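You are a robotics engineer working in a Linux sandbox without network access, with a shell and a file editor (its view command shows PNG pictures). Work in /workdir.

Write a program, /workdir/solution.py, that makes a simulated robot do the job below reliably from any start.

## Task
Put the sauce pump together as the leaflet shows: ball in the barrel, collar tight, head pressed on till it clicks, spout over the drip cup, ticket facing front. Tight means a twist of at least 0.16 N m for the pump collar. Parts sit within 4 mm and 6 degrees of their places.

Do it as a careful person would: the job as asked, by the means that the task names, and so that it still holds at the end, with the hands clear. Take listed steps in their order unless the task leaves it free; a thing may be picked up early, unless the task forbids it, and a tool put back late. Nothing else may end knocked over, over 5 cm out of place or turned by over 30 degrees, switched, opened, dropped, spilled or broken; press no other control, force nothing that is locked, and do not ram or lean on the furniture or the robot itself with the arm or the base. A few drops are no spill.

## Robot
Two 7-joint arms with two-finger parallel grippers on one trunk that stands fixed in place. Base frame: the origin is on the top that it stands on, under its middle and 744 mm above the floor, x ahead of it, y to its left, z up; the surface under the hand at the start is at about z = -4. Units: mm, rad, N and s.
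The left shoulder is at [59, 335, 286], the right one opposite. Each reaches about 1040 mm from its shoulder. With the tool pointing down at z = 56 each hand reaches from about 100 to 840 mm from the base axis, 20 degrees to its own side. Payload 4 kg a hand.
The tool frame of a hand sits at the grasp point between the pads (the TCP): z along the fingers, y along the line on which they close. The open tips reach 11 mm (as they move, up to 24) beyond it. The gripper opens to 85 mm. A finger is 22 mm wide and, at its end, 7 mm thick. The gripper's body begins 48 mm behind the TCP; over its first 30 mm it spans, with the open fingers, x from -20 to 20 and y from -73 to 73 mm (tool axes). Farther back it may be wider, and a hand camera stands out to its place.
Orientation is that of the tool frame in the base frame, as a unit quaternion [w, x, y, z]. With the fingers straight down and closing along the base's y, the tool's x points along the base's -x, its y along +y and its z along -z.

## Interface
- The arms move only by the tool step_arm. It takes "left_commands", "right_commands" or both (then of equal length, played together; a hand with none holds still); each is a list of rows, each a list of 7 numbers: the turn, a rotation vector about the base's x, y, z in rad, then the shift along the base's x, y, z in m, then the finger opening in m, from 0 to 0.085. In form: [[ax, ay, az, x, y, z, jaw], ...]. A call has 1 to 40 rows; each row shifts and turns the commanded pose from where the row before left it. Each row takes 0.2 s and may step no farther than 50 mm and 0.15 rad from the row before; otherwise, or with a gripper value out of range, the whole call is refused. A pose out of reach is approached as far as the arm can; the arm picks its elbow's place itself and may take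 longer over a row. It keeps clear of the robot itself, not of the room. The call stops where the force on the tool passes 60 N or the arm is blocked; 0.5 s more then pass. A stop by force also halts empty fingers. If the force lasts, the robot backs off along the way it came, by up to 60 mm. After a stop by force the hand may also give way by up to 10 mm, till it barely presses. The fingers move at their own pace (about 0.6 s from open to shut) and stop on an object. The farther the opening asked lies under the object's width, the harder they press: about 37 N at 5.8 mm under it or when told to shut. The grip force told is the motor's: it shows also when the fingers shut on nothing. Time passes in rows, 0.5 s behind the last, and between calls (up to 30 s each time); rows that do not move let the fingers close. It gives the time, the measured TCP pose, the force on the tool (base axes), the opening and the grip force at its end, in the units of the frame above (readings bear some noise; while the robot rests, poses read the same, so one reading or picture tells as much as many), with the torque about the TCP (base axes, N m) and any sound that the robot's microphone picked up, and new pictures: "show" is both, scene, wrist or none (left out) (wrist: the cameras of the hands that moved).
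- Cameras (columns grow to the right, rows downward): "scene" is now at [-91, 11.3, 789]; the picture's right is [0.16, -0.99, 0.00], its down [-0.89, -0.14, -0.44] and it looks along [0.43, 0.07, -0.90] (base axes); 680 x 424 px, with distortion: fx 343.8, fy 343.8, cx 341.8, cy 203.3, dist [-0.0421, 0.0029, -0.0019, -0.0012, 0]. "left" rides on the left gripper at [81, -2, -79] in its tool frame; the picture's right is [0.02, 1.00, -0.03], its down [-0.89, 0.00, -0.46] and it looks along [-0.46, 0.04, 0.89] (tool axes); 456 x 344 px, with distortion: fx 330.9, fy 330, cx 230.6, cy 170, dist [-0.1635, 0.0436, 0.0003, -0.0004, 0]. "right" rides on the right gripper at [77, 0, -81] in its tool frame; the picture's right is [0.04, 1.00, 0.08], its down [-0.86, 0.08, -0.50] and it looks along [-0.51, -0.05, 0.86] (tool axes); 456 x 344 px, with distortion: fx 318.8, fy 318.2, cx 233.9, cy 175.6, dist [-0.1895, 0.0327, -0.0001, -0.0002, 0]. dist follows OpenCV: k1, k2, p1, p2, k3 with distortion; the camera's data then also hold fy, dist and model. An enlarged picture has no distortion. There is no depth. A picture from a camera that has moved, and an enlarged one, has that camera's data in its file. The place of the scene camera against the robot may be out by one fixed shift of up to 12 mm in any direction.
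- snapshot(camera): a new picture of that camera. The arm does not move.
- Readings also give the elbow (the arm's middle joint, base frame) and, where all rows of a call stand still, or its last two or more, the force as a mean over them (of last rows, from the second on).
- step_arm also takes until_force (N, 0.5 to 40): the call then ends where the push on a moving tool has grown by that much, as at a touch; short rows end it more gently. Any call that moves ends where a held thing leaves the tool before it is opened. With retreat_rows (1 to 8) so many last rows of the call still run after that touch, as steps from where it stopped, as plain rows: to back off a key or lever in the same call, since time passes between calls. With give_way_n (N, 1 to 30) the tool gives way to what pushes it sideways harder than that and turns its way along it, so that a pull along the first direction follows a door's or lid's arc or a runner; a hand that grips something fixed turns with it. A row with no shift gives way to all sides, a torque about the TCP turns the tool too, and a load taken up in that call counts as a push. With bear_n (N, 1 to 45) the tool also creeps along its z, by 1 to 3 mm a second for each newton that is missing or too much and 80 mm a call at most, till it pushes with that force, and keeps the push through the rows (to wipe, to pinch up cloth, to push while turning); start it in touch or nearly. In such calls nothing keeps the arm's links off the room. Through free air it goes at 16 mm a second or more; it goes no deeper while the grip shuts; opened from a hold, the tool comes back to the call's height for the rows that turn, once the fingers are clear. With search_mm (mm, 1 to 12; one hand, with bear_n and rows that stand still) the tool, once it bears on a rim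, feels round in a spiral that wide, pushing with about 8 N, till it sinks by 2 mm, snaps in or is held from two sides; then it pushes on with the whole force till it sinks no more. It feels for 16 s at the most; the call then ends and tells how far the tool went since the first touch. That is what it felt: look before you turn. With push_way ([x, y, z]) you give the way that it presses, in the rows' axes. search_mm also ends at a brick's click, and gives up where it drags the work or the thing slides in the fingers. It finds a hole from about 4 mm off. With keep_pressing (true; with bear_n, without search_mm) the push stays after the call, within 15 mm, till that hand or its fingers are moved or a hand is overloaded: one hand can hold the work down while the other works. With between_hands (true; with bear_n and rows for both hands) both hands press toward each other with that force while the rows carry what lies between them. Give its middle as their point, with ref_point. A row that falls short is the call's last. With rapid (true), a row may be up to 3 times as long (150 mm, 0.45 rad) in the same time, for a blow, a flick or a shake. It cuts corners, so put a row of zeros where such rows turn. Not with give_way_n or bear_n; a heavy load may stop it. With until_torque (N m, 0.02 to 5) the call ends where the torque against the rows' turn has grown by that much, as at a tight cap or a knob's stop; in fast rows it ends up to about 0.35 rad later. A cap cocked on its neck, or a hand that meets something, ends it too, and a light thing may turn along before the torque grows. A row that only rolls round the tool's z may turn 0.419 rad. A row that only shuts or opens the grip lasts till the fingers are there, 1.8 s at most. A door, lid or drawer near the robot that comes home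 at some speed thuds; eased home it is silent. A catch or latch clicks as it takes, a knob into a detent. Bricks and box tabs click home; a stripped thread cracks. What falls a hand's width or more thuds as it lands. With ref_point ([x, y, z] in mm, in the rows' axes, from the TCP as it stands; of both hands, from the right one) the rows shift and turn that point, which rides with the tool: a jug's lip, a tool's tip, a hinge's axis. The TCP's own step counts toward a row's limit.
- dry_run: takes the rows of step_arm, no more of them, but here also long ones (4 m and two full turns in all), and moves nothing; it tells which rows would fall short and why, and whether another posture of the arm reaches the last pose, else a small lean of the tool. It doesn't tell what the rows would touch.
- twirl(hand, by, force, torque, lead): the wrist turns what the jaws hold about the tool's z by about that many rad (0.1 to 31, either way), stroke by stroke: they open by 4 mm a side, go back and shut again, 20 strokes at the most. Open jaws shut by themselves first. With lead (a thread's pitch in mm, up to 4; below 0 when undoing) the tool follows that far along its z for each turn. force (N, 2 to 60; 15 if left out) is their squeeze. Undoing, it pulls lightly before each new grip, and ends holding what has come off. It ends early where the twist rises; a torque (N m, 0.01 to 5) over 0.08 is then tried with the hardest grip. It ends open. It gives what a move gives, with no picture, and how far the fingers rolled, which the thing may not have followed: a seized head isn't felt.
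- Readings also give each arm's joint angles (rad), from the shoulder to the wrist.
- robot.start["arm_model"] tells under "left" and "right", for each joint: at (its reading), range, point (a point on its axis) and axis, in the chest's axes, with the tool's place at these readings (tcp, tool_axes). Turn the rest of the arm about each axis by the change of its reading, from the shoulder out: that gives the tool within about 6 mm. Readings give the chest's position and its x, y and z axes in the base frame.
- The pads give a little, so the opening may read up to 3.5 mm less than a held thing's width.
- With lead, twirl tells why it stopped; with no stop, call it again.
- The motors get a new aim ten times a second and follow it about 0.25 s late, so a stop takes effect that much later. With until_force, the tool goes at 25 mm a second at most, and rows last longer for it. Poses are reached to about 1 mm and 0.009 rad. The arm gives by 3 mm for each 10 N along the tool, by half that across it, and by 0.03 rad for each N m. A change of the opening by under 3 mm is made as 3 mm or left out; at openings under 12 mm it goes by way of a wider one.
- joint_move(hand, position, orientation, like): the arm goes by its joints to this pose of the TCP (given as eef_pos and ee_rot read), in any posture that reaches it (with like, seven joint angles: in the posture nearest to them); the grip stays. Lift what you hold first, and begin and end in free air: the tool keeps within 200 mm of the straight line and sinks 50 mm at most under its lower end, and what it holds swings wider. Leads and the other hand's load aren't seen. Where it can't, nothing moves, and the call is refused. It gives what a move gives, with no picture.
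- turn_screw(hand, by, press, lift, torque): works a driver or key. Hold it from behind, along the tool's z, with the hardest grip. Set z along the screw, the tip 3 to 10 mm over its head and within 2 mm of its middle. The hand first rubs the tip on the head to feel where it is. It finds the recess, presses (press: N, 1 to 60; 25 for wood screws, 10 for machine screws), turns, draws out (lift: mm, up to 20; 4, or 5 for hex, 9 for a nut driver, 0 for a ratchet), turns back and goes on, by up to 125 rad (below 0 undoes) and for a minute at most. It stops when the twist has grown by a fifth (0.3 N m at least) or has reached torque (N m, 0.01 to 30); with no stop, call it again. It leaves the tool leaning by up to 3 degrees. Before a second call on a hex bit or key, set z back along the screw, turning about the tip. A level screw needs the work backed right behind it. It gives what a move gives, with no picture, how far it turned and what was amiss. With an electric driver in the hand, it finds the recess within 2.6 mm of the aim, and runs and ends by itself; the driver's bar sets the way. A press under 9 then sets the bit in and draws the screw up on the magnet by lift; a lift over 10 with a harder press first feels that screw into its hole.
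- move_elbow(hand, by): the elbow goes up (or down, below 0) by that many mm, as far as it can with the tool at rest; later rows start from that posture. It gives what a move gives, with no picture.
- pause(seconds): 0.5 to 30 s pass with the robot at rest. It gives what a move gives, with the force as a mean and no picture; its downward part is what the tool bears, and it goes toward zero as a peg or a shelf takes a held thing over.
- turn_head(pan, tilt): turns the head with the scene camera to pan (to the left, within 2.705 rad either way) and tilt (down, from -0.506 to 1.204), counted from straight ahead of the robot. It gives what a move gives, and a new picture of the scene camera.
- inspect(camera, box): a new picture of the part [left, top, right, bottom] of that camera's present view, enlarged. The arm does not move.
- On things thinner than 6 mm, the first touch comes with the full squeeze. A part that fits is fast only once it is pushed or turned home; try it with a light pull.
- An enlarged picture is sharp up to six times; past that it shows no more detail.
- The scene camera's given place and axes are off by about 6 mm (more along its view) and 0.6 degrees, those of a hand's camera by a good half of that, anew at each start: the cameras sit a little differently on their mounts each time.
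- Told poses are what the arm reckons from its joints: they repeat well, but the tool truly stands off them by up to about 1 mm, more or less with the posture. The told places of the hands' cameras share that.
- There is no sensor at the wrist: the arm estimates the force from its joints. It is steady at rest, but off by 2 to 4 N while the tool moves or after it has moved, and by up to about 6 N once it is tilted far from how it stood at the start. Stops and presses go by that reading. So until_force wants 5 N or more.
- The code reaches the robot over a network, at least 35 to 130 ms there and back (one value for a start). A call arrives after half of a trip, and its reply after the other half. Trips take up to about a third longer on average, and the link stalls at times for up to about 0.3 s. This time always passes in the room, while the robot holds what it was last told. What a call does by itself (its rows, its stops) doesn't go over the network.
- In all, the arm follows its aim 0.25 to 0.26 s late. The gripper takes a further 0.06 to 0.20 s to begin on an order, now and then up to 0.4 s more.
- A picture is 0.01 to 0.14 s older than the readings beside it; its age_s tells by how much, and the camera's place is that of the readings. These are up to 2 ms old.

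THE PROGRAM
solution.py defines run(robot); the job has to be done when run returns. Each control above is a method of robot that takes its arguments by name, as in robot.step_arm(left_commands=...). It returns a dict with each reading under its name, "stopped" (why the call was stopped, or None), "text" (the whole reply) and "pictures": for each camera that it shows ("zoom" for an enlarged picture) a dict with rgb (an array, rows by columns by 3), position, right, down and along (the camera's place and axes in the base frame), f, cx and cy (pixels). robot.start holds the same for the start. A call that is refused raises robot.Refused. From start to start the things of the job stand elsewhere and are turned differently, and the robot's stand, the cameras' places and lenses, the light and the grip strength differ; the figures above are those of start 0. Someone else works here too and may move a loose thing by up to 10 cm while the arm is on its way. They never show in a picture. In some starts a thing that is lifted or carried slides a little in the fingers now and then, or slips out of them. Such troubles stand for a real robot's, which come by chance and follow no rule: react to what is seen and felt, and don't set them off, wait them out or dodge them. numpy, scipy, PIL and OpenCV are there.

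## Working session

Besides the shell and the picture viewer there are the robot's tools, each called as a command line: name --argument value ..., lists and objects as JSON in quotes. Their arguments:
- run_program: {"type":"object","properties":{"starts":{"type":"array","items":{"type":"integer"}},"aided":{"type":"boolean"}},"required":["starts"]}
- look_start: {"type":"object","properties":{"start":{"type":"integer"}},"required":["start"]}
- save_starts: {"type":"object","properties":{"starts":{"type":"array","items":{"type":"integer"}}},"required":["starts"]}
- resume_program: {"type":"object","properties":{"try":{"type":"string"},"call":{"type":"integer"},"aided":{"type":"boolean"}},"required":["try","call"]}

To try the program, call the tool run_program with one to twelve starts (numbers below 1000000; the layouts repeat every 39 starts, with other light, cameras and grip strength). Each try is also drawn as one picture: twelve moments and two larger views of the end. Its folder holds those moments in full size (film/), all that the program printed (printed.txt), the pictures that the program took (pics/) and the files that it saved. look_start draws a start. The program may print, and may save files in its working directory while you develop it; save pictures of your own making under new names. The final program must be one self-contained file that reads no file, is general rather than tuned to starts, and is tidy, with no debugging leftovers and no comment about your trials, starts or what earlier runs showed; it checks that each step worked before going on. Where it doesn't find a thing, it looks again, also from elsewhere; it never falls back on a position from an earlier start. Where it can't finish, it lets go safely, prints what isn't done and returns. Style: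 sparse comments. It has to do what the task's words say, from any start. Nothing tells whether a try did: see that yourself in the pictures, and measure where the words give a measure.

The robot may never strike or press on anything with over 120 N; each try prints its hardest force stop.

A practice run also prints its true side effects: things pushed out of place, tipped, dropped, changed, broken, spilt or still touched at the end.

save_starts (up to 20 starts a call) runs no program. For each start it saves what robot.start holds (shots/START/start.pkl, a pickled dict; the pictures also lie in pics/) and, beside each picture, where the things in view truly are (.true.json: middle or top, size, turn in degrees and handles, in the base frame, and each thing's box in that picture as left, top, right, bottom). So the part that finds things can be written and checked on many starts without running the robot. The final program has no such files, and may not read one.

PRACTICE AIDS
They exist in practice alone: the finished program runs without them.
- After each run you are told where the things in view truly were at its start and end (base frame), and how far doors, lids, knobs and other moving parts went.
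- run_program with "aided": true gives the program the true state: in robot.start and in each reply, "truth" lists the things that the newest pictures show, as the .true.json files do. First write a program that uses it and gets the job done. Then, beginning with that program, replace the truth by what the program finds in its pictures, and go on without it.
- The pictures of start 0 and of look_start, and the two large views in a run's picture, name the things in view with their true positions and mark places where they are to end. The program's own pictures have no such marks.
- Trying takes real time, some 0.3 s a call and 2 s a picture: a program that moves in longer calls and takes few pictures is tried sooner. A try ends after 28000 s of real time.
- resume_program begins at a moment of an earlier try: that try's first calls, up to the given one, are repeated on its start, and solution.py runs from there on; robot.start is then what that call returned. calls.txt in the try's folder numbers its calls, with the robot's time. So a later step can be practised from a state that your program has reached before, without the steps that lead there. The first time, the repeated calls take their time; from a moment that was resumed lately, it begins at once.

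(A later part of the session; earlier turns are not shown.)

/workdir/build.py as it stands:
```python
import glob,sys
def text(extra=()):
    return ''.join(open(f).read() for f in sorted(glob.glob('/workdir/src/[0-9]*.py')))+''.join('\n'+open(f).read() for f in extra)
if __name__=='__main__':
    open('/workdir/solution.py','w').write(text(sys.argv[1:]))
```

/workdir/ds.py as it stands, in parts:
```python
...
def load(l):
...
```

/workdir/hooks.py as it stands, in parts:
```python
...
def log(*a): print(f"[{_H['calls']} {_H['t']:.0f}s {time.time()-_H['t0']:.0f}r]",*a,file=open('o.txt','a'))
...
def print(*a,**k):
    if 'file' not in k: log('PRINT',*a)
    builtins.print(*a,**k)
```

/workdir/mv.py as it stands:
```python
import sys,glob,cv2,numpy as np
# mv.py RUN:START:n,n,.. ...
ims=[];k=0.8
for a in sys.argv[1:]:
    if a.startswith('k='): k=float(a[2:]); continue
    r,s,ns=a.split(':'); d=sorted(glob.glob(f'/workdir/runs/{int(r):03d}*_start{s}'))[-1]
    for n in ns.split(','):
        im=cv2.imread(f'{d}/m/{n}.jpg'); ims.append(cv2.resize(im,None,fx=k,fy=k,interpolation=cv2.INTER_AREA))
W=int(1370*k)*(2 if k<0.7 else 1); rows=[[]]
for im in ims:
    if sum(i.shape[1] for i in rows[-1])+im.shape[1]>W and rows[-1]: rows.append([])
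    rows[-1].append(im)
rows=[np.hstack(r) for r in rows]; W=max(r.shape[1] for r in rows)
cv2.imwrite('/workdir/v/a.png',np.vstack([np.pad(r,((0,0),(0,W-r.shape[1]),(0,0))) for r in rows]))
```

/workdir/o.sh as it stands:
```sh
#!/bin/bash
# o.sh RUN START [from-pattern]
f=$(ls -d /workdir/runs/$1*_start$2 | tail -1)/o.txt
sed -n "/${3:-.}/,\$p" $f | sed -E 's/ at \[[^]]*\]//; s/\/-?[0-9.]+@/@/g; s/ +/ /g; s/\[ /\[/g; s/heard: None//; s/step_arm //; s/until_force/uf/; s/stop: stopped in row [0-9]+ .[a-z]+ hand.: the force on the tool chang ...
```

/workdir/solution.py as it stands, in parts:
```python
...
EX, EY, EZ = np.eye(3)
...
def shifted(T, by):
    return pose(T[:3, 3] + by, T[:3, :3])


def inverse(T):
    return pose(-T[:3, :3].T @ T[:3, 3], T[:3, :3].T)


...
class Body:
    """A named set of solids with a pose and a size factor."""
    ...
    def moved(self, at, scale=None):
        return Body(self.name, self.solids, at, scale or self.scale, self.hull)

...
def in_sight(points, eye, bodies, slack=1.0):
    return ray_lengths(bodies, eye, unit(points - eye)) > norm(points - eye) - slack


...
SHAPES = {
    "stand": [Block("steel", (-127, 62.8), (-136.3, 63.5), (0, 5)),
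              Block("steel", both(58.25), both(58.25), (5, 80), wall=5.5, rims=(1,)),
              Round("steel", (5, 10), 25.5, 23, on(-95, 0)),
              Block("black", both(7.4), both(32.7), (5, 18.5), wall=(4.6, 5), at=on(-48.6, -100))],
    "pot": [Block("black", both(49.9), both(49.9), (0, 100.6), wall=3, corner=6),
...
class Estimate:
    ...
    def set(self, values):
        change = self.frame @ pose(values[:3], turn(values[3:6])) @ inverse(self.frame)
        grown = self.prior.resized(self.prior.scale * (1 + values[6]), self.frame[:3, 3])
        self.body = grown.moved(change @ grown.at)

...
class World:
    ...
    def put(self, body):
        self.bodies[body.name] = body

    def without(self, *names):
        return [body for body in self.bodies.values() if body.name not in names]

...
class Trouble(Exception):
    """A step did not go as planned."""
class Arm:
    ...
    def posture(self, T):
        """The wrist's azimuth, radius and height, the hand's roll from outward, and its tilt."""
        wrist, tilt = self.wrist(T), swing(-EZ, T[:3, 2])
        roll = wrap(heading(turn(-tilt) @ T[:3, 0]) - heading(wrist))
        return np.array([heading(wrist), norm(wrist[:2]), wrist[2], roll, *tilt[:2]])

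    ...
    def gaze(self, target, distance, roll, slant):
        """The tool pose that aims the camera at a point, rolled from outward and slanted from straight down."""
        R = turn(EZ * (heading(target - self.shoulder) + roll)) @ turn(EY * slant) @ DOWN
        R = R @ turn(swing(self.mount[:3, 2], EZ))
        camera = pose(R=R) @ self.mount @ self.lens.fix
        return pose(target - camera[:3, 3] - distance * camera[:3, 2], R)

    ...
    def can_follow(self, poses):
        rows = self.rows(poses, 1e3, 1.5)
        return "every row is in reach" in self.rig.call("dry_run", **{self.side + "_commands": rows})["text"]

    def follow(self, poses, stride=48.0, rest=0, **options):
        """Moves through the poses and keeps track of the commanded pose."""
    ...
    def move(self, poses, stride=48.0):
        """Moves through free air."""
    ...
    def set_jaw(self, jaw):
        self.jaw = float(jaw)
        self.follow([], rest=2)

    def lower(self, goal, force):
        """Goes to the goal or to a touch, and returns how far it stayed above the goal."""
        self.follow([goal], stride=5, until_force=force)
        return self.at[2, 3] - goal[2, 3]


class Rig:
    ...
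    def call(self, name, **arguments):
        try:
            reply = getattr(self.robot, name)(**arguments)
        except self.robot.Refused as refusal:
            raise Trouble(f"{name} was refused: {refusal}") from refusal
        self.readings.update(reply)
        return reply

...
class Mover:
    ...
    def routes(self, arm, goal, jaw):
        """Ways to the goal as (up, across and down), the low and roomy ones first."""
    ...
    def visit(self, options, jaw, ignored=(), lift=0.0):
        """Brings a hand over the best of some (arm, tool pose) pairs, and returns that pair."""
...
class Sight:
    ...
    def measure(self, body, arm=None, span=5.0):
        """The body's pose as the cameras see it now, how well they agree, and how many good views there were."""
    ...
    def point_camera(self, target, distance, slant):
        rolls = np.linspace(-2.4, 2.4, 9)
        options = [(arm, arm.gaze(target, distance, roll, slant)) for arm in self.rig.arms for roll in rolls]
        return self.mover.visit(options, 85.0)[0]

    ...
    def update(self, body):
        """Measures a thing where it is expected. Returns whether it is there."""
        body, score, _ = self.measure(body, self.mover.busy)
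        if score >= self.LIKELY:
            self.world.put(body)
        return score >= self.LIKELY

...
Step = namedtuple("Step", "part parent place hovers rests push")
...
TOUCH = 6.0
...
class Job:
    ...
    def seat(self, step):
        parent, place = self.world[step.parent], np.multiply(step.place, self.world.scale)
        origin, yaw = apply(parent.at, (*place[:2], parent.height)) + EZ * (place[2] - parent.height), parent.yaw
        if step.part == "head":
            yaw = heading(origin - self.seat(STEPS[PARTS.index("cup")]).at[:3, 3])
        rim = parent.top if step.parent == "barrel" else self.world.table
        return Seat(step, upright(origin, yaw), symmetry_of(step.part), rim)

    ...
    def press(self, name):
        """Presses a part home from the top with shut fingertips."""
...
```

View /workdir/runs/025_start0/film.png

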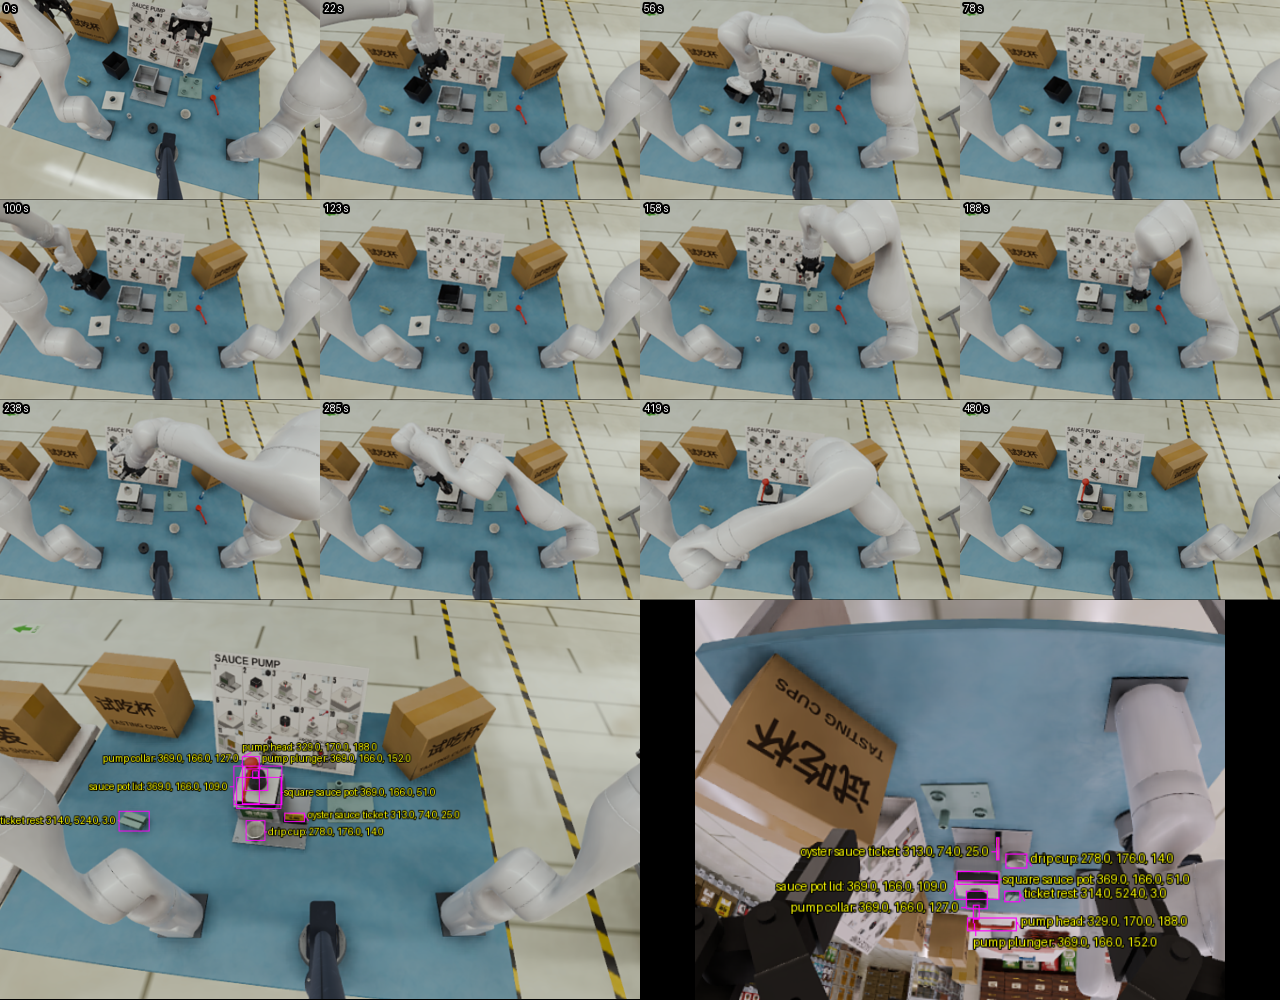

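```bash
cd /workdir && python3 mv.py k=0.8 25:1:39,41,43; ./o.sh 025 2 "STEP spring" | head -40
```

```text
[239 225s 271r] STEP spring
[239 225s 271r] miss spring 206.5 -86.9 0.1
[245 225s 275r] plan spring 0.2r right cost 1.9 grip 0.9 tilt 12 roll -0.9
[251 231s 281r] m31 spring 0.61 s0.56@0.7 l0.55@1.0 r0.66@1.0 tilt 0.3 err [0.7 0.4 1.2]
[253 235s 283r] right {'uf': 8.0} pos [119.7, -70.7, 39.6] F [0.3, 0.7, 2.1] open 33.6 stop: 
[260 241s 292r] m32 spring 0.62 s0.65@0.8 l0.53@0.5 r0.61@1.0 tilt 1.2 err [1.2 0.4 0.6]
[262 245s 296r] right {'uf': 6.0} pos [319.0, -19.4, 159.2] F [-0.4, -0.6, 0.6] open 20.8 stop: 
[266 248s 300r] m33 spring 0.57 s0.72@0.1 r0.00@0.1 tilt 0.5 err [2.6 0.7 0.1]
[272 254s 305r] m34 spring 0.24 s0.82@0.1 r0.24@1.0 tilt 2.1 err [0.4 0.7 0.2]
[296 269s 330r] m35 spring 0.24 s0.23@0.9 r0.25@0.9 tilt 5.5 err [26.3 -169.8 -82.3]
[298 269s 331r] m36 spring 0.22 l0.00@0.3 r0.34@0.3 tilt 2.1 err [191.4 -12.6 -86.7]
[309 281s 348r] m37 spring 0.01 s0.01@1.0 r0.01@0.9 tilt 89.1 err [-113.5 7.7 -89.1]
[320 290s 358r] m38 spring 0.10 s-0.02@0.9 r0.16@0.9 tilt 1.8 err [27.7 -191.5 -86.4]
[341 308s 381r] m39 spring 0.13 s-0.02@0.9 l-0.01@0.2 r0.21@0.9 tilt 3.2 err [59.5 -278.3 -83.5]
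[343 308s 383r] m40 spring 0.11 s-0.01@0.9 r0.16@1.0 tilt 2.7 err [34.5 -188.5 -84. ]
[359 326s 407r] PRINT Trouble with the spring: the spring is nowhere to be seen.
[384 347s 438r] m41 spring 0.25 s0.24@0.7 r0.26@0.7 tilt 4.4 err [27.1 -171.4 -88.4]
[386 347s 440r] m42 spring 0.25 l0.03@0.2 r0.37@0.2 tilt 1.3 err [193.1 -13.5 -87.1]
[397 359s 454r] m43 spring 0.02 s-0.01@0.9 r0.04@0.9 tilt 0.7 err [-113.4 19.9 -86.4]
[399 359s 458r] m44 spring -0.02 s0.00@0.9 r-0.04@0.8 tilt 89.8 err [-106. 16.7 -91.3]
[410 368s 470r] m45 spring 0.13 s-0.02@0.8 r0.21@0.9 tilt 1.7 err [27.7 -191.4 -86.7]
[412 368s 474r] m46 spring 0.09 s0.06@0.8 r0.12@0.8 tilt 88.9 err [29.3 -174.3 -91.2]
[433 387s 496r] m47 spring 0.14 s-0.01@0.9 l0.00@0.2 r0.22@0.9 tilt 3.7 err [59.2 -277.6 -83.8]
[435 387s 497r] m48 spring 0.10 s-0.00@1.0 r0.14@1.0 tilt 2.1 err [34.8 -189.5 -83.1]
[437 387s 502r] m49 spring 0.10 s0.07@0.9 r0.12@1.0 tilt 89.0 err [29.6 -178.9 -89.1]
[453 406s 521r] PRINT Trouble with the spring: the spring is nowhere to be seen.
[478 428s 550r] m50 spring 0.24 s0.24@0.7 r0.25@0.7 tilt 3.8 err [26.7 -171. -88.5]
[480 428s 552r] m51 spring 0.28 l0.07@0.3 r0.39@0.3 tilt 3.6 err [192.4 -13.3 -86.6]
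[491 441s 569r] m52 spring -0.00 s0.00@1.0 r-0.01@0.8 tilt 89.3 err [-107.1 1.9 -89.9]
[494 441s 571r] m53 spring 0.02 s0.00@0.8 l0.10@0.6 r0.01@1.0 tilt 92.9 err [-110.1 45.1 -88.5]
[505 450s 580r] m54 spring 0.11 s-0.00@0.9 r0.18@0.9 tilt 1.4 err [27.3 -194.1 -86.2]
[526 470s 603r] m55 spring 0.14 s-0.02@0.8 l0.00@0.1 r0.23@0.8 tilt 3.2 err [60.3 -274.7 -88.6]
[528 470s 605r] m56 spring 0.10 s-0.01@0.9 r0.16@0.9 tilt 2.7 err [34.2 -187.7 -84.3]
[544 488s 628r] PRINT Trouble with the spring: the spring is nowhere to be seen.
[569 511s 657r] m57 spring 0.24 s0.22@0.9 r0.25@0.9 tilt 4.7 err [26.6 -169.7 -82.3]
[571 511s 658r] m58 spring 0.23 l0.02@0.3 r0.34@0.3 tilt 3.2 err [191.6 -12.5 -86.6]
[582 524s 672r] m59 spring 0.03 s-0.01@0.9 r0.07@0.8 tilt 0.5 err [-113.2 19.7 -86.7]
[584 524s 676r] m60 spring -0.02 s0.00@1.0 r-0.05@0.8 tilt 90.9 err [-106.1 16.2 -89. ]
[586 524s 677r] m61 spring 0.01 s0.01@1.0 r0.01@0.8 tilt 89.5 err [-112.5 -3.3 -89.1]
[597 533s 685r] m62 spring 0.13 s-0.01@0.9 r0.22@0.9 tilt 3.0 err [26.5 -192.4 -86.2]
```

View /workdir/v/a.png

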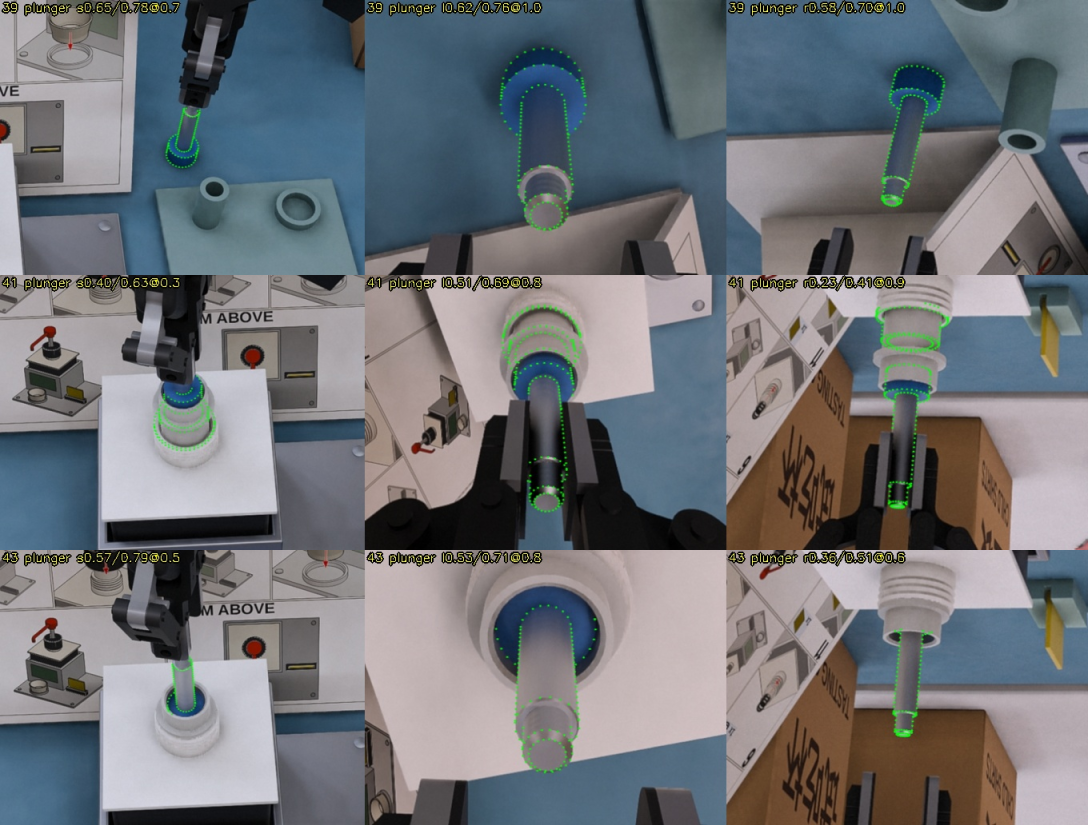

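```bash
cd /workdir && grep -E " m[0-9]+ (ball|spring)" runs/025_start0/o.txt | cut -c1-100 | tail -7; grep -E " m[0-9]+ (ball)" runs/025_start[12]/o.txt | cut -c1-120 ; python3 mv.py k=0.69 25:2:34,30 25:1:38,31;  grep -m3 -B3 "no clear way" runs/025_start2/o.txt | cut -c1-250
```

```text
[225 194s 245r] m26 ball 0.73 s0.54/0.54@0.8 l0.00/0.00@0.0 r0.81/0.81@1.0 at [368.4 168.2 160. ] ti
[234 206s 256r] m27 ball 0.88 r0.88/0.98@1.0 at [368.5 168.   78.4] tilt 0.0 err [-0.5  0.   1.4]
[246 213s 266r] m28 spring 0.63 s0.60/0.84@0.5 l0.58/0.71@1.0 r0.68/0.81@1.0 at [149.8 215.4  13.9] 
[255 224s 278r] m29 spring 0.57 s0.69/0.71@0.6 l0.35/0.51@0.7 r0.62/0.76@1.0 at [367.2 166.8 165.4] 
[259 225s 282r] m30 spring 0.58 s0.65/0.67@0.6 l0.45/0.60@0.7 r0.62/0.73@1.0 at [369.6 167.5 166.6] 
[264 231s 288r] m31 spring 0.45 r0.45/0.71@0.2 at [368.6 165.6 102. ] tilt 1.2 err [-1.4 -2.4 -0. ]
[269 236s 292r] m32 spring 0.34 r0.34/0.88@1.0 at [368.6 168.  101.8] tilt 1.6 err [-1.4  0.  -0.2]
runs/025_start1/o.txt:[104 71s 119r] m16 ball 0.67 s0.77/0.82@1.0 l0.62/0.63@0.6 r0.62/0.67@1.0 at [ 353.2 -201.3    6.1
runs/025_start1/o.txt:[223 198s 247r] m29 ball 0.64 s0.70/0.75@1.0 r0.61/0.77@1.0 at [ 352.7 -201.7    6.6] tilt 0.0 err
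runs/025_start1/o.txt:[232 208s 258r] m30 ball 0.58 s0.00/0.00@0.0 l0.38/0.39@0.7 r0.66/0.69@1.0 at [347.7  35.1 166. ] 
runs/025_start1/o.txt:[241 218s 268r] m31 ball 0.80 r0.80/0.96@1.0 at [348.4  35.2  80.8] tilt 0.0 err [0.4 0.2 1.8]
runs/025_start2/o.txt:[101 70s 121r] m15 ball 0.52 s0.60/0.69@1.0 l0.38/0.47@1.0 r0.53/0.65@1.0 at [ 288.5 -266.     4.2
runs/025_start2/o.txt:[102 70s 122r] m16 ball 0.29 s0.29/0.69@0.5 at [116.  -72.1  -1.1] tilt 0.0 err [-172.   192.9   -
runs/025_start2/o.txt:[221 204s 251r] m28 ball 0.63 s0.39/0.60@0.6 r0.68/0.75@1.0 at [ 288.4 -265.1    3.6] tilt 0.0 err
runs/025_start2/o.txt:[230 214s 261r] m29 ball 0.64 s0.66/0.66@0.6 l0.00/0.00@0.2 r0.66/0.68@0.9 at [314.5 -19.9 153.4] 
runs/025_start2/o.txt:[239 225s 271r] m30 ball 0.87 r0.87/0.97@1.0 at [314.  -21.2  73.2] tilt 0.0 err [ 0.  -0.2  2.2]
[647 572s 740r] DRY left hand would fall short: row 10, 11, 12 (row 10: joint 1, 6 at its end (1 is at the shoulder); short by 93.0 mm and 0.175 rad; another posture of the arm reaches the last pose)
[648 572s 740r] DRY left hand would fall short: row 10, 11, 12, 13 (row 10: joint 1, 6 at its end (1 is at the shoulder); short by 48.0 mm and 0.087 rad; another posture of the arm reaches the last pose)
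[649 572s 741r] DRY left hand would fall short: row 10, 11, 12, 13, 14 (row 10: joint 1, 6 at its end (1 is at the shoulder); short by 24.0 mm and 0.052 rad; another posture of the arm reaches the last pose)
[649 572s 741r] PRINT Trouble with the spring: there is no clear way for the left hand.
--
[651 572s 742r] DRY left hand would fall short: row 10, 11, 12 (row 10: joint 1, 6 at its end (1 is at the shoulder); short by 93.0 mm and 0.175 rad; another posture of the arm reaches the last pose)
[652 572s 742r] DRY left hand would fall short: row 10, 11, 12, 13 (row 10: joint 1, 6 at its end (1 is at the shoulder); short by 48.0 mm and 0.087 rad; another posture of the arm reaches the last pose)
[653 572s 742r] DRY left hand would fall short: row 10, 11, 12, 13, 14 (row 10: joint 1, 6 at its end (1 is at the shoulder); short by 24.0 mm and 0.052 rad; another posture of the arm reaches the last pose)
[653 572s 742r] PRINT Trouble with the spring: there is no clear way for the left hand.
--
[655 572s 743r] DRY left hand would fall short: row 10, 11, 12 (row 10: joint 1, 6 at its end (1 is at the shoulder); short by 93.0 mm and 0.175 rad; another posture of the arm reaches the last pose)
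[656 572s 743r] DRY left hand would fall short: row 10, 11, 12, 13 (row 10: joint 1, 6 at its end (1 is at the shoulder); short by 48.0 mm and 0.087 rad; another posture of the arm reaches the last pose)
[657 572s 744r] DRY left hand would fall short: row 10, 11, 12, 13, 14 (row 10: joint 1, 6 at its end (1 is at the shoulder); short by 24.0 mm and 0.052 rad; another posture of the arm reaches the last pose)
[657 572s 744r] PRINT Trouble with the spring: there is no clear way for the left hand.
```

View /workdir/v/a.png

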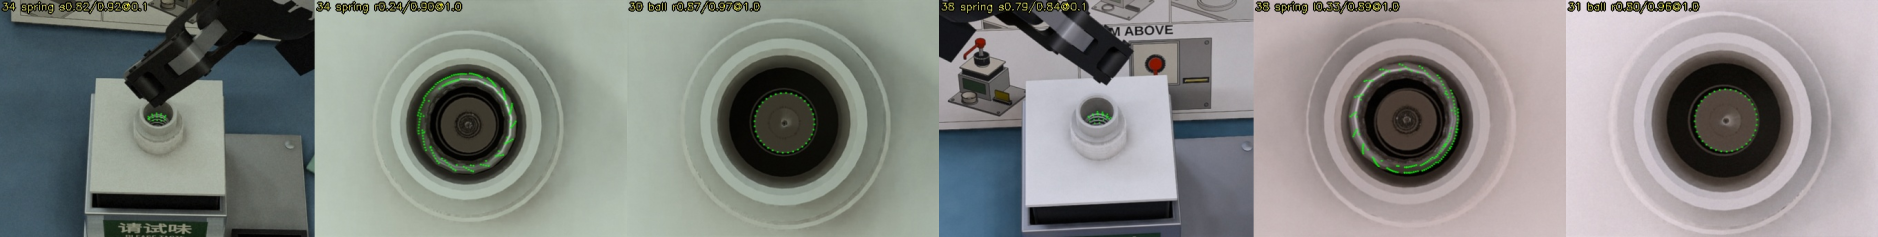

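```bash
cd /workdir && cat > jd.py <<'EOF'
import sys,re,glob
for d in sys.argv[1:]:
    t=open(d+'/texts.txt').read()
    for side in ('left','right'):
        last=None; out=[]
        for m in re.finditer(r'\n(\d+) step_arm.*?'+side+r'_eef_pos: \[(.*?)\].*?'+side+r'_joint angles: \[(.*?)\]\n'+side+r'_elbow: \[(.*?)\]',t,re.S):
            p=eval(m[2]); q=eval(m[3])
            if abs(p[0]-230)<3 and abs(abs(p[1])-600)<3:
                if last is None or abs(q[0]-last[0])>0.01: out.append(f'{m[1]}:{q[0]:.1f},{q[1]:.1f},{q[2]:.1f}')
                last=q
        print(d,side,' '.join(out))
EOF
python3 jd.py runs/025_start0 runs/025_start1 runs/025_start2; grep -E "left_(joint|elbow|eef|ee_rot)" runs/025_start2/texts.txt | tail -4; python3 - <<'EOF'
import pickle
S=pickle.load(open('/workdir/shots/0/start.pkl','rb'))
for s in('left','right'):
    m=S['arm_model'][s]; print(m if s=='left' else [j['axis'] for j in m['joints']] if 'joints' in m else '')
EOF
```

```text
runs/025_start0 left 3:-1.0,0.3,0.4 34:-0.8,0.3,0.7 143:-0.8,0.3,0.7 428:-0.8,0.3,0.7
runs/025_start0 right 5:-0.5,0.5,1.1 47:-0.5,0.5,1.2 402:-0.9,0.3,0.4
runs/025_start1 left 7:-0.9,0.3,0.5 36:-0.8,0.3,0.6 149:-0.8,0.3,0.6 484:-0.9,0.3,0.5
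runs/025_start1 right 3:-1.3,0.3,-0.1 49:-1.4,0.3,-0.3 259:-0.7,0.4,0.8
runs/025_start2 left 6:-0.5,0.4,1.1 35:-0.5,0.5,1.1 150:-0.5,0.5,1.1 311:-0.5,0.5,1.1 362:-0.7,0.4,0.8 401:-0.6,0.4,0.9 456:-1.0,0.3,0.4 496:-1.0,0.3,0.4 547:-1.6,0.4,-0.5 588:-1.6,0.4,-0.5
runs/025_start2 right 3:-0.7,0.4,0.8 48:-0.5,0.5,1.1 274:-0.5,0.5,1.2 322:-0.5,0.5,1.2 345:-0.5,0.5,1.1 414:-0.5,0.5,1.2 439:-0.5,0.5,1.1 507:-0.5,0.5,1.2 530:-0.5,0.5,1.2 628:-0.5,0.5,1.1
left_eef_pos: [203.6, -155.5, 316.9]
left_ee_rot: [0.021, 0.993, -0.108, 0.037]
left_joint angles: [-1.248, -0.656, -1.92, 1.258, -0.599, 1.529, -0.569]
left_elbow: [-36.0, 85.9, 614.9]
{'at': [-0.18361, 0.49707, 0.59446, 1.31982, -0.27419, 1.40569, -2.37504], 'range': [[-3.05433, 3.05433], [-2.19911, 2.19911], [-3.05433, 3.05433], [0.03491, 2.53073], [-3.05433, 3.05433], [-2.04204, 2.04204], [-3.05433, 3.05433]], 'point': [[60.0, 330.0, -128.3], [59.0, 335.3, 0.0], [156.5, 359.9, 185.0], [259.2, 373.6, 368.2], [411.4, 511.5, 332.2], [486.8, 583.8, 314.8], [486.9, 583.7, 147.3]], 'axis': [[0.0, 0.0, -1.0], [-0.1826, 0.9832, 0.0], [0.4688, 0.0871, 0.879], [-0.6354, 0.7246, 0.2671], [0.7108, 0.6839, -0.1644], [-0.6933, 0.7206, 0.0001], [-0.0001, 0.0, -1.0]], 'slides': [False, False, False, False, False, False, False], 'tcp': [486.9, 583.7, 5.3], 'tool_axes': [[-1.0, 0.0005, 0.0001], [0.0004, 1.0, 0.0], [-0.0001, 0.0, -1.0]]}
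```

```bash
cd /workdir && cat > ap.sh <<'EOF'
#!/bin/bash
# apply edit script from stdin, then dev build
cd /workdir && python3 -c "import sys; from ed import *; exec(sys.stdin.read())" && python3 build.py hooks.py "$@" && python3 -m pyflakes solution.py 2>/dev/null | grep -v -E "redefinition|imported but|unable" ; python3 -c "import ast;ast.parse(open('/workdir/solution.py').read())"
EOF
chmod +x ap.sh
cat > neg.py <<'EOF'
_i2=Job.install
def _neg(self,step):
    if step.part in('ball','spring'):
        log('NEG',self.sight.look_down_on(Body(step.part,SHAPES[step.part],self.seat(step).at,self.world.scale))[1])
    return _i2(self,step)
Job.install=_neg
EOF
./ap.sh neg.py <<'EOF'
sub('80','Step("plunger", "barrel", (0, 0, 109.5), [32], 12, 16)','Step("plunger", "barrel", (0, 0, 111), [31], 13, 16)')
cut('80','''            arm.lower(bottom, TOUCH)
''','''            arm.rise(8)''','''            arm.lower(bottom, step.push)
            if attempt and (arm.at - T)[2, 3] > step.rests + 2:
                arm.follow([], rest=2, bear_n=8, search_mm=3, push_way=[0, 0, -1])
                arm.lower(shifted(arm.aim, EZ * (bottom - arm.aim)[2, 3]), step.push)
            if (arm.at - T)[2, 3] <= step.rests + 2:
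                return falls
''')
sub('80','''        elif above > 3:
            self.press(name)''','''        elif above > (5 if name == "plunger" and name in self.pressed else 3):
            self.press(name)''')
sub('80','''        arm.set_jaw(60)
''','''        arm.set_jaw(60)
        self.pressed.add(name)
''')
sub('80','self.done, self.homes, self.tight = [], {}, False','self.done, self.homes, self.pressed, self.tight = [], {}, set(), False')
sub('80','''        self.sight.update(self.world["pot"])
        self.sight.update(before)
        for body in [self.world[name] for name in self.done[2:]]:''','''        stack = [self.world[name] for name in self.done]
        self.sight.update(before)
        change = self.world["lid"].at @ inverse(before.at)
        for body in stack:''')
sub('80','self.world.put(body.moved(self.world["lid"].at @ inverse(before.at) @ body.at))','self.world.put(body.moved(change @ body.at))')
cut('60','    def point_camera','    def update','''    def point_camera(self, target, distance, slant, screens=()):
        rolls = np.linspace(-2.4, 2.4, 9)
        options = [(arm, arm.gaze(target, distance, roll, slant)) for arm in self.rig.arms for roll in rolls]
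        clear = [(arm, T) for arm, T in options if in_sight(target[None], (T @ arm.mount)[:3, 3], screens)[0]]
        return self.mover.visit(clear if len(clear) > 3 else options, 85.0)[0]

    def look_down_on(self, body):
        slant = 0.35 if body.name == "spring" else 0.0
        return self.measure(body, self.point_camera(body.middle, 290, slant, self.world.without(body.name)))

''')
sub('50','''    def rise(self, height):''','''    def jump(self, T):
        """Goes to a pose by the joints, into a posture far from their ends."""
        azimuth, _, _, roll, *_ = self.posture(T)
        self.rig.call("joint_move", hand=self.side, position=T[:3, 3].tolist(),
                      orientation=np.roll(Rotation.from_matrix(T[:3, :3]).as_quat(), 1).tolist(),
                      like=[-self.sign * azimuth, 0.4, 0, 1.3, 0, 1.4, -self.sign * roll])
        self.aim, self.samples = self.at, 1

    def rise(self, height):''')
sub('55','''    def routes(self, arm, goal, jaw):
        """Ways to the goal as (up, across and down), the low and roomy ones first."""''','''    def routes(self, arm, goal, jaw, heights):
        """Ways to the goal as (up, across, down), the low and roomy ones first."""''')
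sub('55','for height in max(start[2, 3], goal[2, 3]) + np.array([0, 15, 40, 70, 110, 150, 200, 260, 330]):','for height in heights:')
sub('55','(up[1:], across + down[-2::-1])','(up[1:], across, down[-2::-1])')
cut('55','        for up, onward in itertools','        raise Trouble(f"there is no clear way','''        heights = max(arm.aim[2, 3], goal[2, 3]) + np.array([0, 15, 40, 70, 110, 150, 200, 260, 330])
        for up, across, down in itertools.islice(self.routes(arm, goal, jaw, heights), 4):
            route = up + across + down
            if arm.can_follow(route[::-len(route) // 20][::-1]):
                if jaw != arm.jaw:
                    arm.move(up)
                    arm.set_jaw(jaw)
                    route = across + down
                return arm.move(route)
        for up, across, down in self.routes(arm, goal, jaw, [self.ALOFT]):
            arm.move(up)
            arm.set_jaw(jaw)
            arm.jump(across[-1])
            if not down or arm.can_follow(down):
                return arm.move(down)
''')
sub('55','ROOM = 22.0','ROOM, ALOFT = 22.0, 460.0')
sub('80','''        for _ in range(12):
            try:''','''        for _ in range(6):
            try:''')
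EOF
```

```text
(no output)
```

run_program --starts '[1,2,3,4,5,7]' --aided true

```text
start 1: the program ran to its end; ended at 511 s after 459 calls; force stops 0; side effects: none; picture: runs/026_start1/film.png
truly, at the start (base frame, mm): square sauce pot middle [314.0, 216.0, 46.0], turned 136.0 degrees; sauce pot lid middle [114.0, 125.0, 8.0], turned 12.0 degrees; pump barrel middle [425.0, -206.0, 66.0], turned -109.0 degrees; pump spring middle [180.0, -37.0, 11.0], turned 175.0 degrees; pump plunger middle [474.0, -156.0, 28.0], turned 34.0 degrees; drip cup middle [168.0, -321.0, 7.0], turned -82.0 degrees; oyster sauce ticket middle [304.0, 388.0, 22.0], turned 96.0 degrees; pump collar middle [132.0, -93.0, 10.0], turned 0.0 degrees; pump head middle [356.0, -362.0, 7.0], turned -65.0 degrees; leaflet middle [524.0, 98.0, 125.0], turned -88.0 degrees; tasting cups carton middle [624.0, -438.0, 96.0], turned -95.0 degrees; draining board middle [375.0, -206.0, 16.0], turned -86.0 degrees; tasting cups carton middle [574.0, 461.0, 96.0], turned -91.0 degrees
truly, at the end (base frame, mm): square sauce pot middle [345.0, 36.0, 52.0], turned -179.0 degrees; sauce pot lid middle [345.0, 36.0, 113.0], turned 1.0 degrees; pump plunger middle [345.0, 36.0, 159.0], turned 34.0 degrees; drip cup middle [247.0, 31.0, 13.0], turned 101.0 degrees; oyster sauce ticket middle [301.0, -70.0, 24.0], turned -87.0 degrees; pump collar middle [345.0, 36.0, 132.0], turned -29.0 degrees; pump head middle [302.0, 34.0, 198.0], turned -88.0 degrees; ticket rest middle [304.0, 388.0, 2.0], turned -84.0 degrees; child shirts carton middle [467.0, 853.0, 100.0], turned -89.0 degrees; tasting cups carton middle [574.0, 461.0, 96.0], turned -91.0 degrees

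start 2: the program ran to its end; ended at 584 s after 669 calls; force stops 0; side effects: none; picture: runs/026_start2/film.png
truly, at the start (base frame, mm): square sauce pot middle [347.0, 99.0, 40.0], turned -106.0 degrees; sauce pot lid middle [131.0, 195.0, 5.0], turned 149.0 degrees; pump barrel middle [427.0, -222.0, 59.0], turned -99.0 degrees; pump spring middle [115.0, -72.0, 8.0], turned 66.0 degrees; pump plunger middle [411.0, -380.0, 24.0], turned -164.0 degrees; drip cup middle [176.0, -322.0, 4.0], turned 105.0 degrees; oyster sauce ticket middle [368.0, 256.0, 18.0], turned 142.0 degrees; pump collar middle [91.0, -220.0, 6.0], turned -105.0 degrees; pump head middle [269.0, -406.0, 4.0], turned -83.0 degrees; leaflet middle [575.0, -99.0, 124.0], turned -95.0 degrees; tasting cups carton middle [549.0, -517.0, 98.0], turned -76.0 degrees; draining board middle [355.0, -243.0, 13.0], turned -124.0 degrees
truly, at the end (base frame, mm): square sauce pot middle [314.0, -22.0, 46.0], turned -91.0 degrees; sauce pot lid middle [314.0, -22.0, 103.0], turned 179.0 degrees; pump barrel middle [315.0, -21.0, 69.0], turned -99.0 degrees; pump spring middle [315.0, -20.0, 96.0], turned 76.0 degrees; pump plunger middle [411.0, -380.0, 24.0], turned -164.0 degrees; drip cup middle [176.0, -322.0, 4.0], turned 105.0 degrees; oyster sauce ticket middle [368.0, 256.0, 18.0], turned 142.0 degrees; pump collar middle [91.0, -220.0, 6.0], turned -105.0 degrees; pump head middle [269.0, -406.0, 4.0], turned -83.0 degrees; tasting cups carton middle [549.0, -517.0, 98.0], turned -76.0 degrees
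Trouble with the spring: the spring is nowhere to be seen.
Trouble with the spring: the spring is nowhere to be seen.
Trouble with the spring: the spring is nowhere to be seen.
Trouble with the spring: the spring is nowhere to be seen.
Trouble with the spring: joint_move was refused: it found no way there; nothing moved.
Stopped because the spring could not be put in its place. Not done: spring, plunger, collar, head, cup, ticket.

start 3: the program ran to its end; ended at 908 s after 861 calls; force stops 0; side effects: none; picture: runs/026_start3/film.png
truly, at the start (base frame, mm): square sauce pot middle [406.0, 344.0, 49.0], turned 117.0 degrees; sauce pot lid middle [218.0, 387.0, 14.0], turned -13.0 degrees; pump barrel middle [325.0, -117.0, 68.0], turned -163.0 degrees; pump spring middle [93.0, 121.0, 16.0], turned -62.0 degrees; pump plunger middle [239.0, -13.0, 32.0], turned 165.0 degrees; drip cup middle [145.0, -30.0, 12.0], turned 118.0 degrees; oyster sauce ticket middle [335.0, 524.0, 27.0], turned 113.0 degrees; pump collar middle [92.0, -126.0, 15.0], turned -119.0 degrees; pump head middle [82.0, -233.0, 13.0], turned -77.0 degrees; leaflet middle [502.0, 40.0, 123.0], turned -91.0 degrees; draining board middle [278.0, -121.0, 21.0], turned -100.0 degrees; tasting cups carton middle [569.0, 585.0, 107.0], turned -128.0 degrees; tasting cups carton middle [538.0, -338.0, 107.0], turned -102.0 degrees; ticket rest middle [335.0, 524.0, 7.0], turned -67.0 degrees
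truly, at the end (base frame, mm): square sauce pot middle [291.0, 168.0, 55.0], turned 85.0 degrees; sauce pot lid middle [291.0, 168.0, 112.0], turned -6.0 degrees; pump plunger middle [291.0, 169.0, 156.0], turned 157.0 degrees; drip cup middle [145.0, -30.0, 12.0], turned 118.0 degrees; oyster sauce ticket middle [335.0, 524.0, 27.0], turned 113.0 degrees; pump collar middle [291.0, 168.0, 130.0], turned 135.0 degrees; pump head middle [257.0, 169.0, 162.0], turned -88.0 degrees; ticket rest middle [335.0, 524.0, 7.0], turned -67.0 degrees; tasting cups carton middle [569.0, 585.0, 107.0], turned -128.0 degrees
Trouble with the pot: the pot does not line up.
Trouble with the lid: there is no clear way for the right hand.
Trouble with the head: the head is nowhere to be seen.
Trouble with the head: the head is nowhere to be seen.
Trouble with the head: the head is nowhere to be seen.
Trouble with the head: the head is nowhere to be seen.
Trouble with the head: the head is nowhere to be seen.
Stopped because the head could not be put in its place. Not done: head, cup, ticket.

start 4: the program ran to its end; ended at 648 s after 790 calls; force stops 0; side effects: none; picture: runs/026_start4/film.png
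truly, at the start (base frame, mm): square sauce pot middle [377.0, 3.0, 45.0], turned 30.0 degrees; sauce pot lid middle [99.0, -113.0, 10.0], turned -93.0 degrees; pump barrel middle [405.0, -392.0, 64.0], turned -157.0 degrees; valve ball middle [344.0, -379.0, 8.0], turned 178.0 degrees; pump spring middle [490.0, -194.0, 13.0], turned 150.0 degrees; pump plunger middle [291.0, -535.0, 29.0], turned -174.0 degrees; drip cup middle [236.0, -466.0, 9.0], turned -99.0 degrees; oyster sauce ticket middle [384.0, 211.0, 23.0], turned 80.0 degrees; pump collar middle [204.0, -321.0, 11.0], turned -103.0 degrees; pump head middle [422.0, -572.0, 9.0], turned -24.0 degrees; leaflet middle [627.0, -127.0, 139.0], turned -88.0 degrees; tasting cups carton middle [693.0, -583.0, 92.0], turned -94.0 degrees; draining board middle [389.0, -387.0, 18.0], turned -92.0 degrees; ticket rest middle [384.0, 211.0, 4.0], turned -100.0 degrees
truly, at the end (base frame, mm): square sauce pot middle [381.0, -150.0, 50.0], turned 4.0 degrees; sauce pot lid middle [381.0, -151.0, 107.0], turned -86.0 degrees; pump barrel middle [381.0, -151.0, 74.0], turned -140.0 degrees; pump spring middle [382.0, -150.0, 101.0], turned 156.0 degrees; pump plunger middle [291.0, -535.0, 29.0], turned -174.0 degrees; drip cup middle [236.0, -466.0, 9.0], turned -99.0 degrees; oyster sauce ticket middle [384.0, 211.0, 23.0], turned 80.0 degrees; pump collar middle [204.0, -321.0, 11.0], turned -103.0 degrees; pump head middle [422.0, -572.0, 9.0], turned -24.0 degrees; child shirts carton middle [485.0, 673.0, 94.0], turned -87.0 degrees; folded red t-shirt middle [40.0, 794.0, 48.0], turned -86.0 degrees; folded red t-shirt middle [36.0, 795.0, 27.0], turned -85.0 degrees; folded red t-shirt middle [35.0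, 790.0, 7.0], turned -87.0 degrees; draining board middle [389.0, -387.0, 18.0], turned -92.0 degrees
Trouble with the spring: the spring is nowhere to be seen.
Trouble with the spring: the spring is nowhere to be seen.
Trouble with the spring: the spring is nowhere to be seen.
Trouble with the spring: the spring is nowhere to be seen.
Trouble with the spring: the spring is nowhere to be seen.
Stopped because the spring could not be put in its place. Not done: spring, plunger, collar, head, cup, ticket.

start 5: the program ran to its end; ended at 589 s after 748 calls; force stops 0; side effects: none; picture: runs/026_start5/film.png
truly, at the start (base frame, mm): square sauce pot middle [415.0, 289.0, 47.0], turned -160.0 degrees; sauce pot lid middle [104.0, 170.0, 12.0], turned -126.0 degrees; pump barrel middle [460.0, -193.0, 67.0], turned 145.0 degrees; valve ball middle [380.0, -206.0, 10.0], turned 132.0 degrees; pump spring middle [485.0, -88.0, 15.0], turned -113.0 degrees; pump plunger middle [307.0, -70.0, 36.0], turned 146.0 degrees; drip cup middle [220.0, -20.0, 10.0], turned -86.0 degrees; oyster sauce ticket middle [357.0, 409.0, 25.0], turned 111.0 degrees; pump collar middle [104.0, -197.0, 13.0], turned -83.0 degrees; pump head middle [243.0, -384.0, 11.0], turned 62.0 degrees; draining board middle [399.0, -202.0, 19.0], turned -90.0 degrees; tasting cups carton middle [672.0, -385.0, 92.0], turned -89.0 degrees; leaflet middle [627.0, 24.0, 124.0], turned -93.0 degrees; ticket rest middle [357.0, 409.0, 5.0], turned -69.0 degrees
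truly, at the end (base frame, mm): square sauce pot middle [376.0, 54.0, 53.0], turned 179.0 degrees; sauce pot lid middle [376.0, 53.0, 112.0], turned -91.0 degrees; pump barrel middle [376.0, 52.0, 77.0], turned 138.0 degrees; pump spring middle [375.0, 53.0, 105.0], turned -98.0 degrees; pump plunger middle [307.0, -70.0, 36.0], turned 146.0 degrees; drip cup middle [220.0, -20.0, 10.0], turned -86.0 degrees; oyster sauce ticket middle [357.0, 409.0, 25.0], turned 111.0 degrees; pump collar middle [104.0, -197.0, 13.0], turned -83.0 degrees; pump head middle [243.0, -384.0, 11.0], turned 62.0 degrees; ticket rest middle [357.0, 409.0, 5.0], turned -69.0 degrees
Trouble with the spring: the spring is nowhere to be seen.
Trouble with the spring: the spring is nowhere to be seen.
Trouble with the spring: the spring is nowhere to be seen.
Trouble with the spring: the spring is nowhere to be seen.
Trouble with the spring: the spring is nowhere to be seen.
Stopped because the spring could not be put in its place. Not done: spring, plunger, collar, head, cup, ticket.

start 7: the program ran to its end; ended at 159 s after 190 calls; force stops 0; side effects: none; picture: runs/026_start7/film.png
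truly, at the start (base frame, mm): square sauce pot middle [370.0, 361.0, 44.0], turned 159.0 degrees; pump barrel middle [400.0, -43.0, 64.0], turned 22.0 degrees; valve ball middle [305.0, -82.0, 5.0], turned 134.0 degrees; pump spring middle [424.0, -230.0, 10.0], turned 60.0 degrees; pump plunger middle [270.0, 120.0, 33.0], turned -41.0 degrees; drip cup middle [183.0, -154.0, 5.0], turned -87.0 degrees; oyster sauce ticket middle [338.0, 517.0, 21.0], turned 63.0 degrees; pump collar middle [126.0, 7.0, 8.0], turned -102.0 degrees; pump head middle [234.0, -227.0, 6.0], turned -89.0 degrees; leaflet middle [598.0, 109.0, 127.0], turned -95.0 degrees; draining board middle [357.0, -75.0, 15.0], turned -94.0 degrees; tasting cups carton middle [607.0, -302.0, 89.0], turned -105.0 degrees; ticket rest middle [338.0, 517.0, 0.0], turned -117.0 degrees
truly, at the end (base frame, mm): square sauce pot middle [345.0, 186.0, 50.0], turned 179.0 degrees; sauce pot lid middle [128.0, 463.0, 7.0], turned -102.0 degrees; pump barrel middle [400.0, -43.0, 64.0], turned 22.0 degrees; valve ball middle [305.0, -82.0, 5.0], turned 134.0 degrees; pump spring middle [424.0, -230.0, 10.0], turned 60.0 degrees; pump plunger middle [270.0, 120.0, 33.0], turned -41.0 degrees; drip cup middle [183.0, -154.0, 5.0], turned -87.0 degrees; oyster sauce ticket middle [338.0, 517.0, 21.0], turned 63.0 degrees; pump collar middle [126.0, 7.0, 8.0], turned -102.0 degrees; pump head middle [234.0, -227.0, 6.0], turned -89.0 degrees; ticket rest middle [338.0, 517.0, 0.0], turned -117.0 degrees
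Trouble with the lid: there is no way to grip the lid.
Trouble with the lid: there is no way to grip the lid.
Trouble with the lid: there is no way to grip the lid.
Trouble with the lid: there is no way to grip the lid.
Trouble with the lid: there is no way to grip the lid.
Trouble with the lid: there is no way to grip the lid.
Stopped because the lid could not be put in its place. Not done: lid, barrel, ball, spring, plunger, collar, head, cup, ticket.
```

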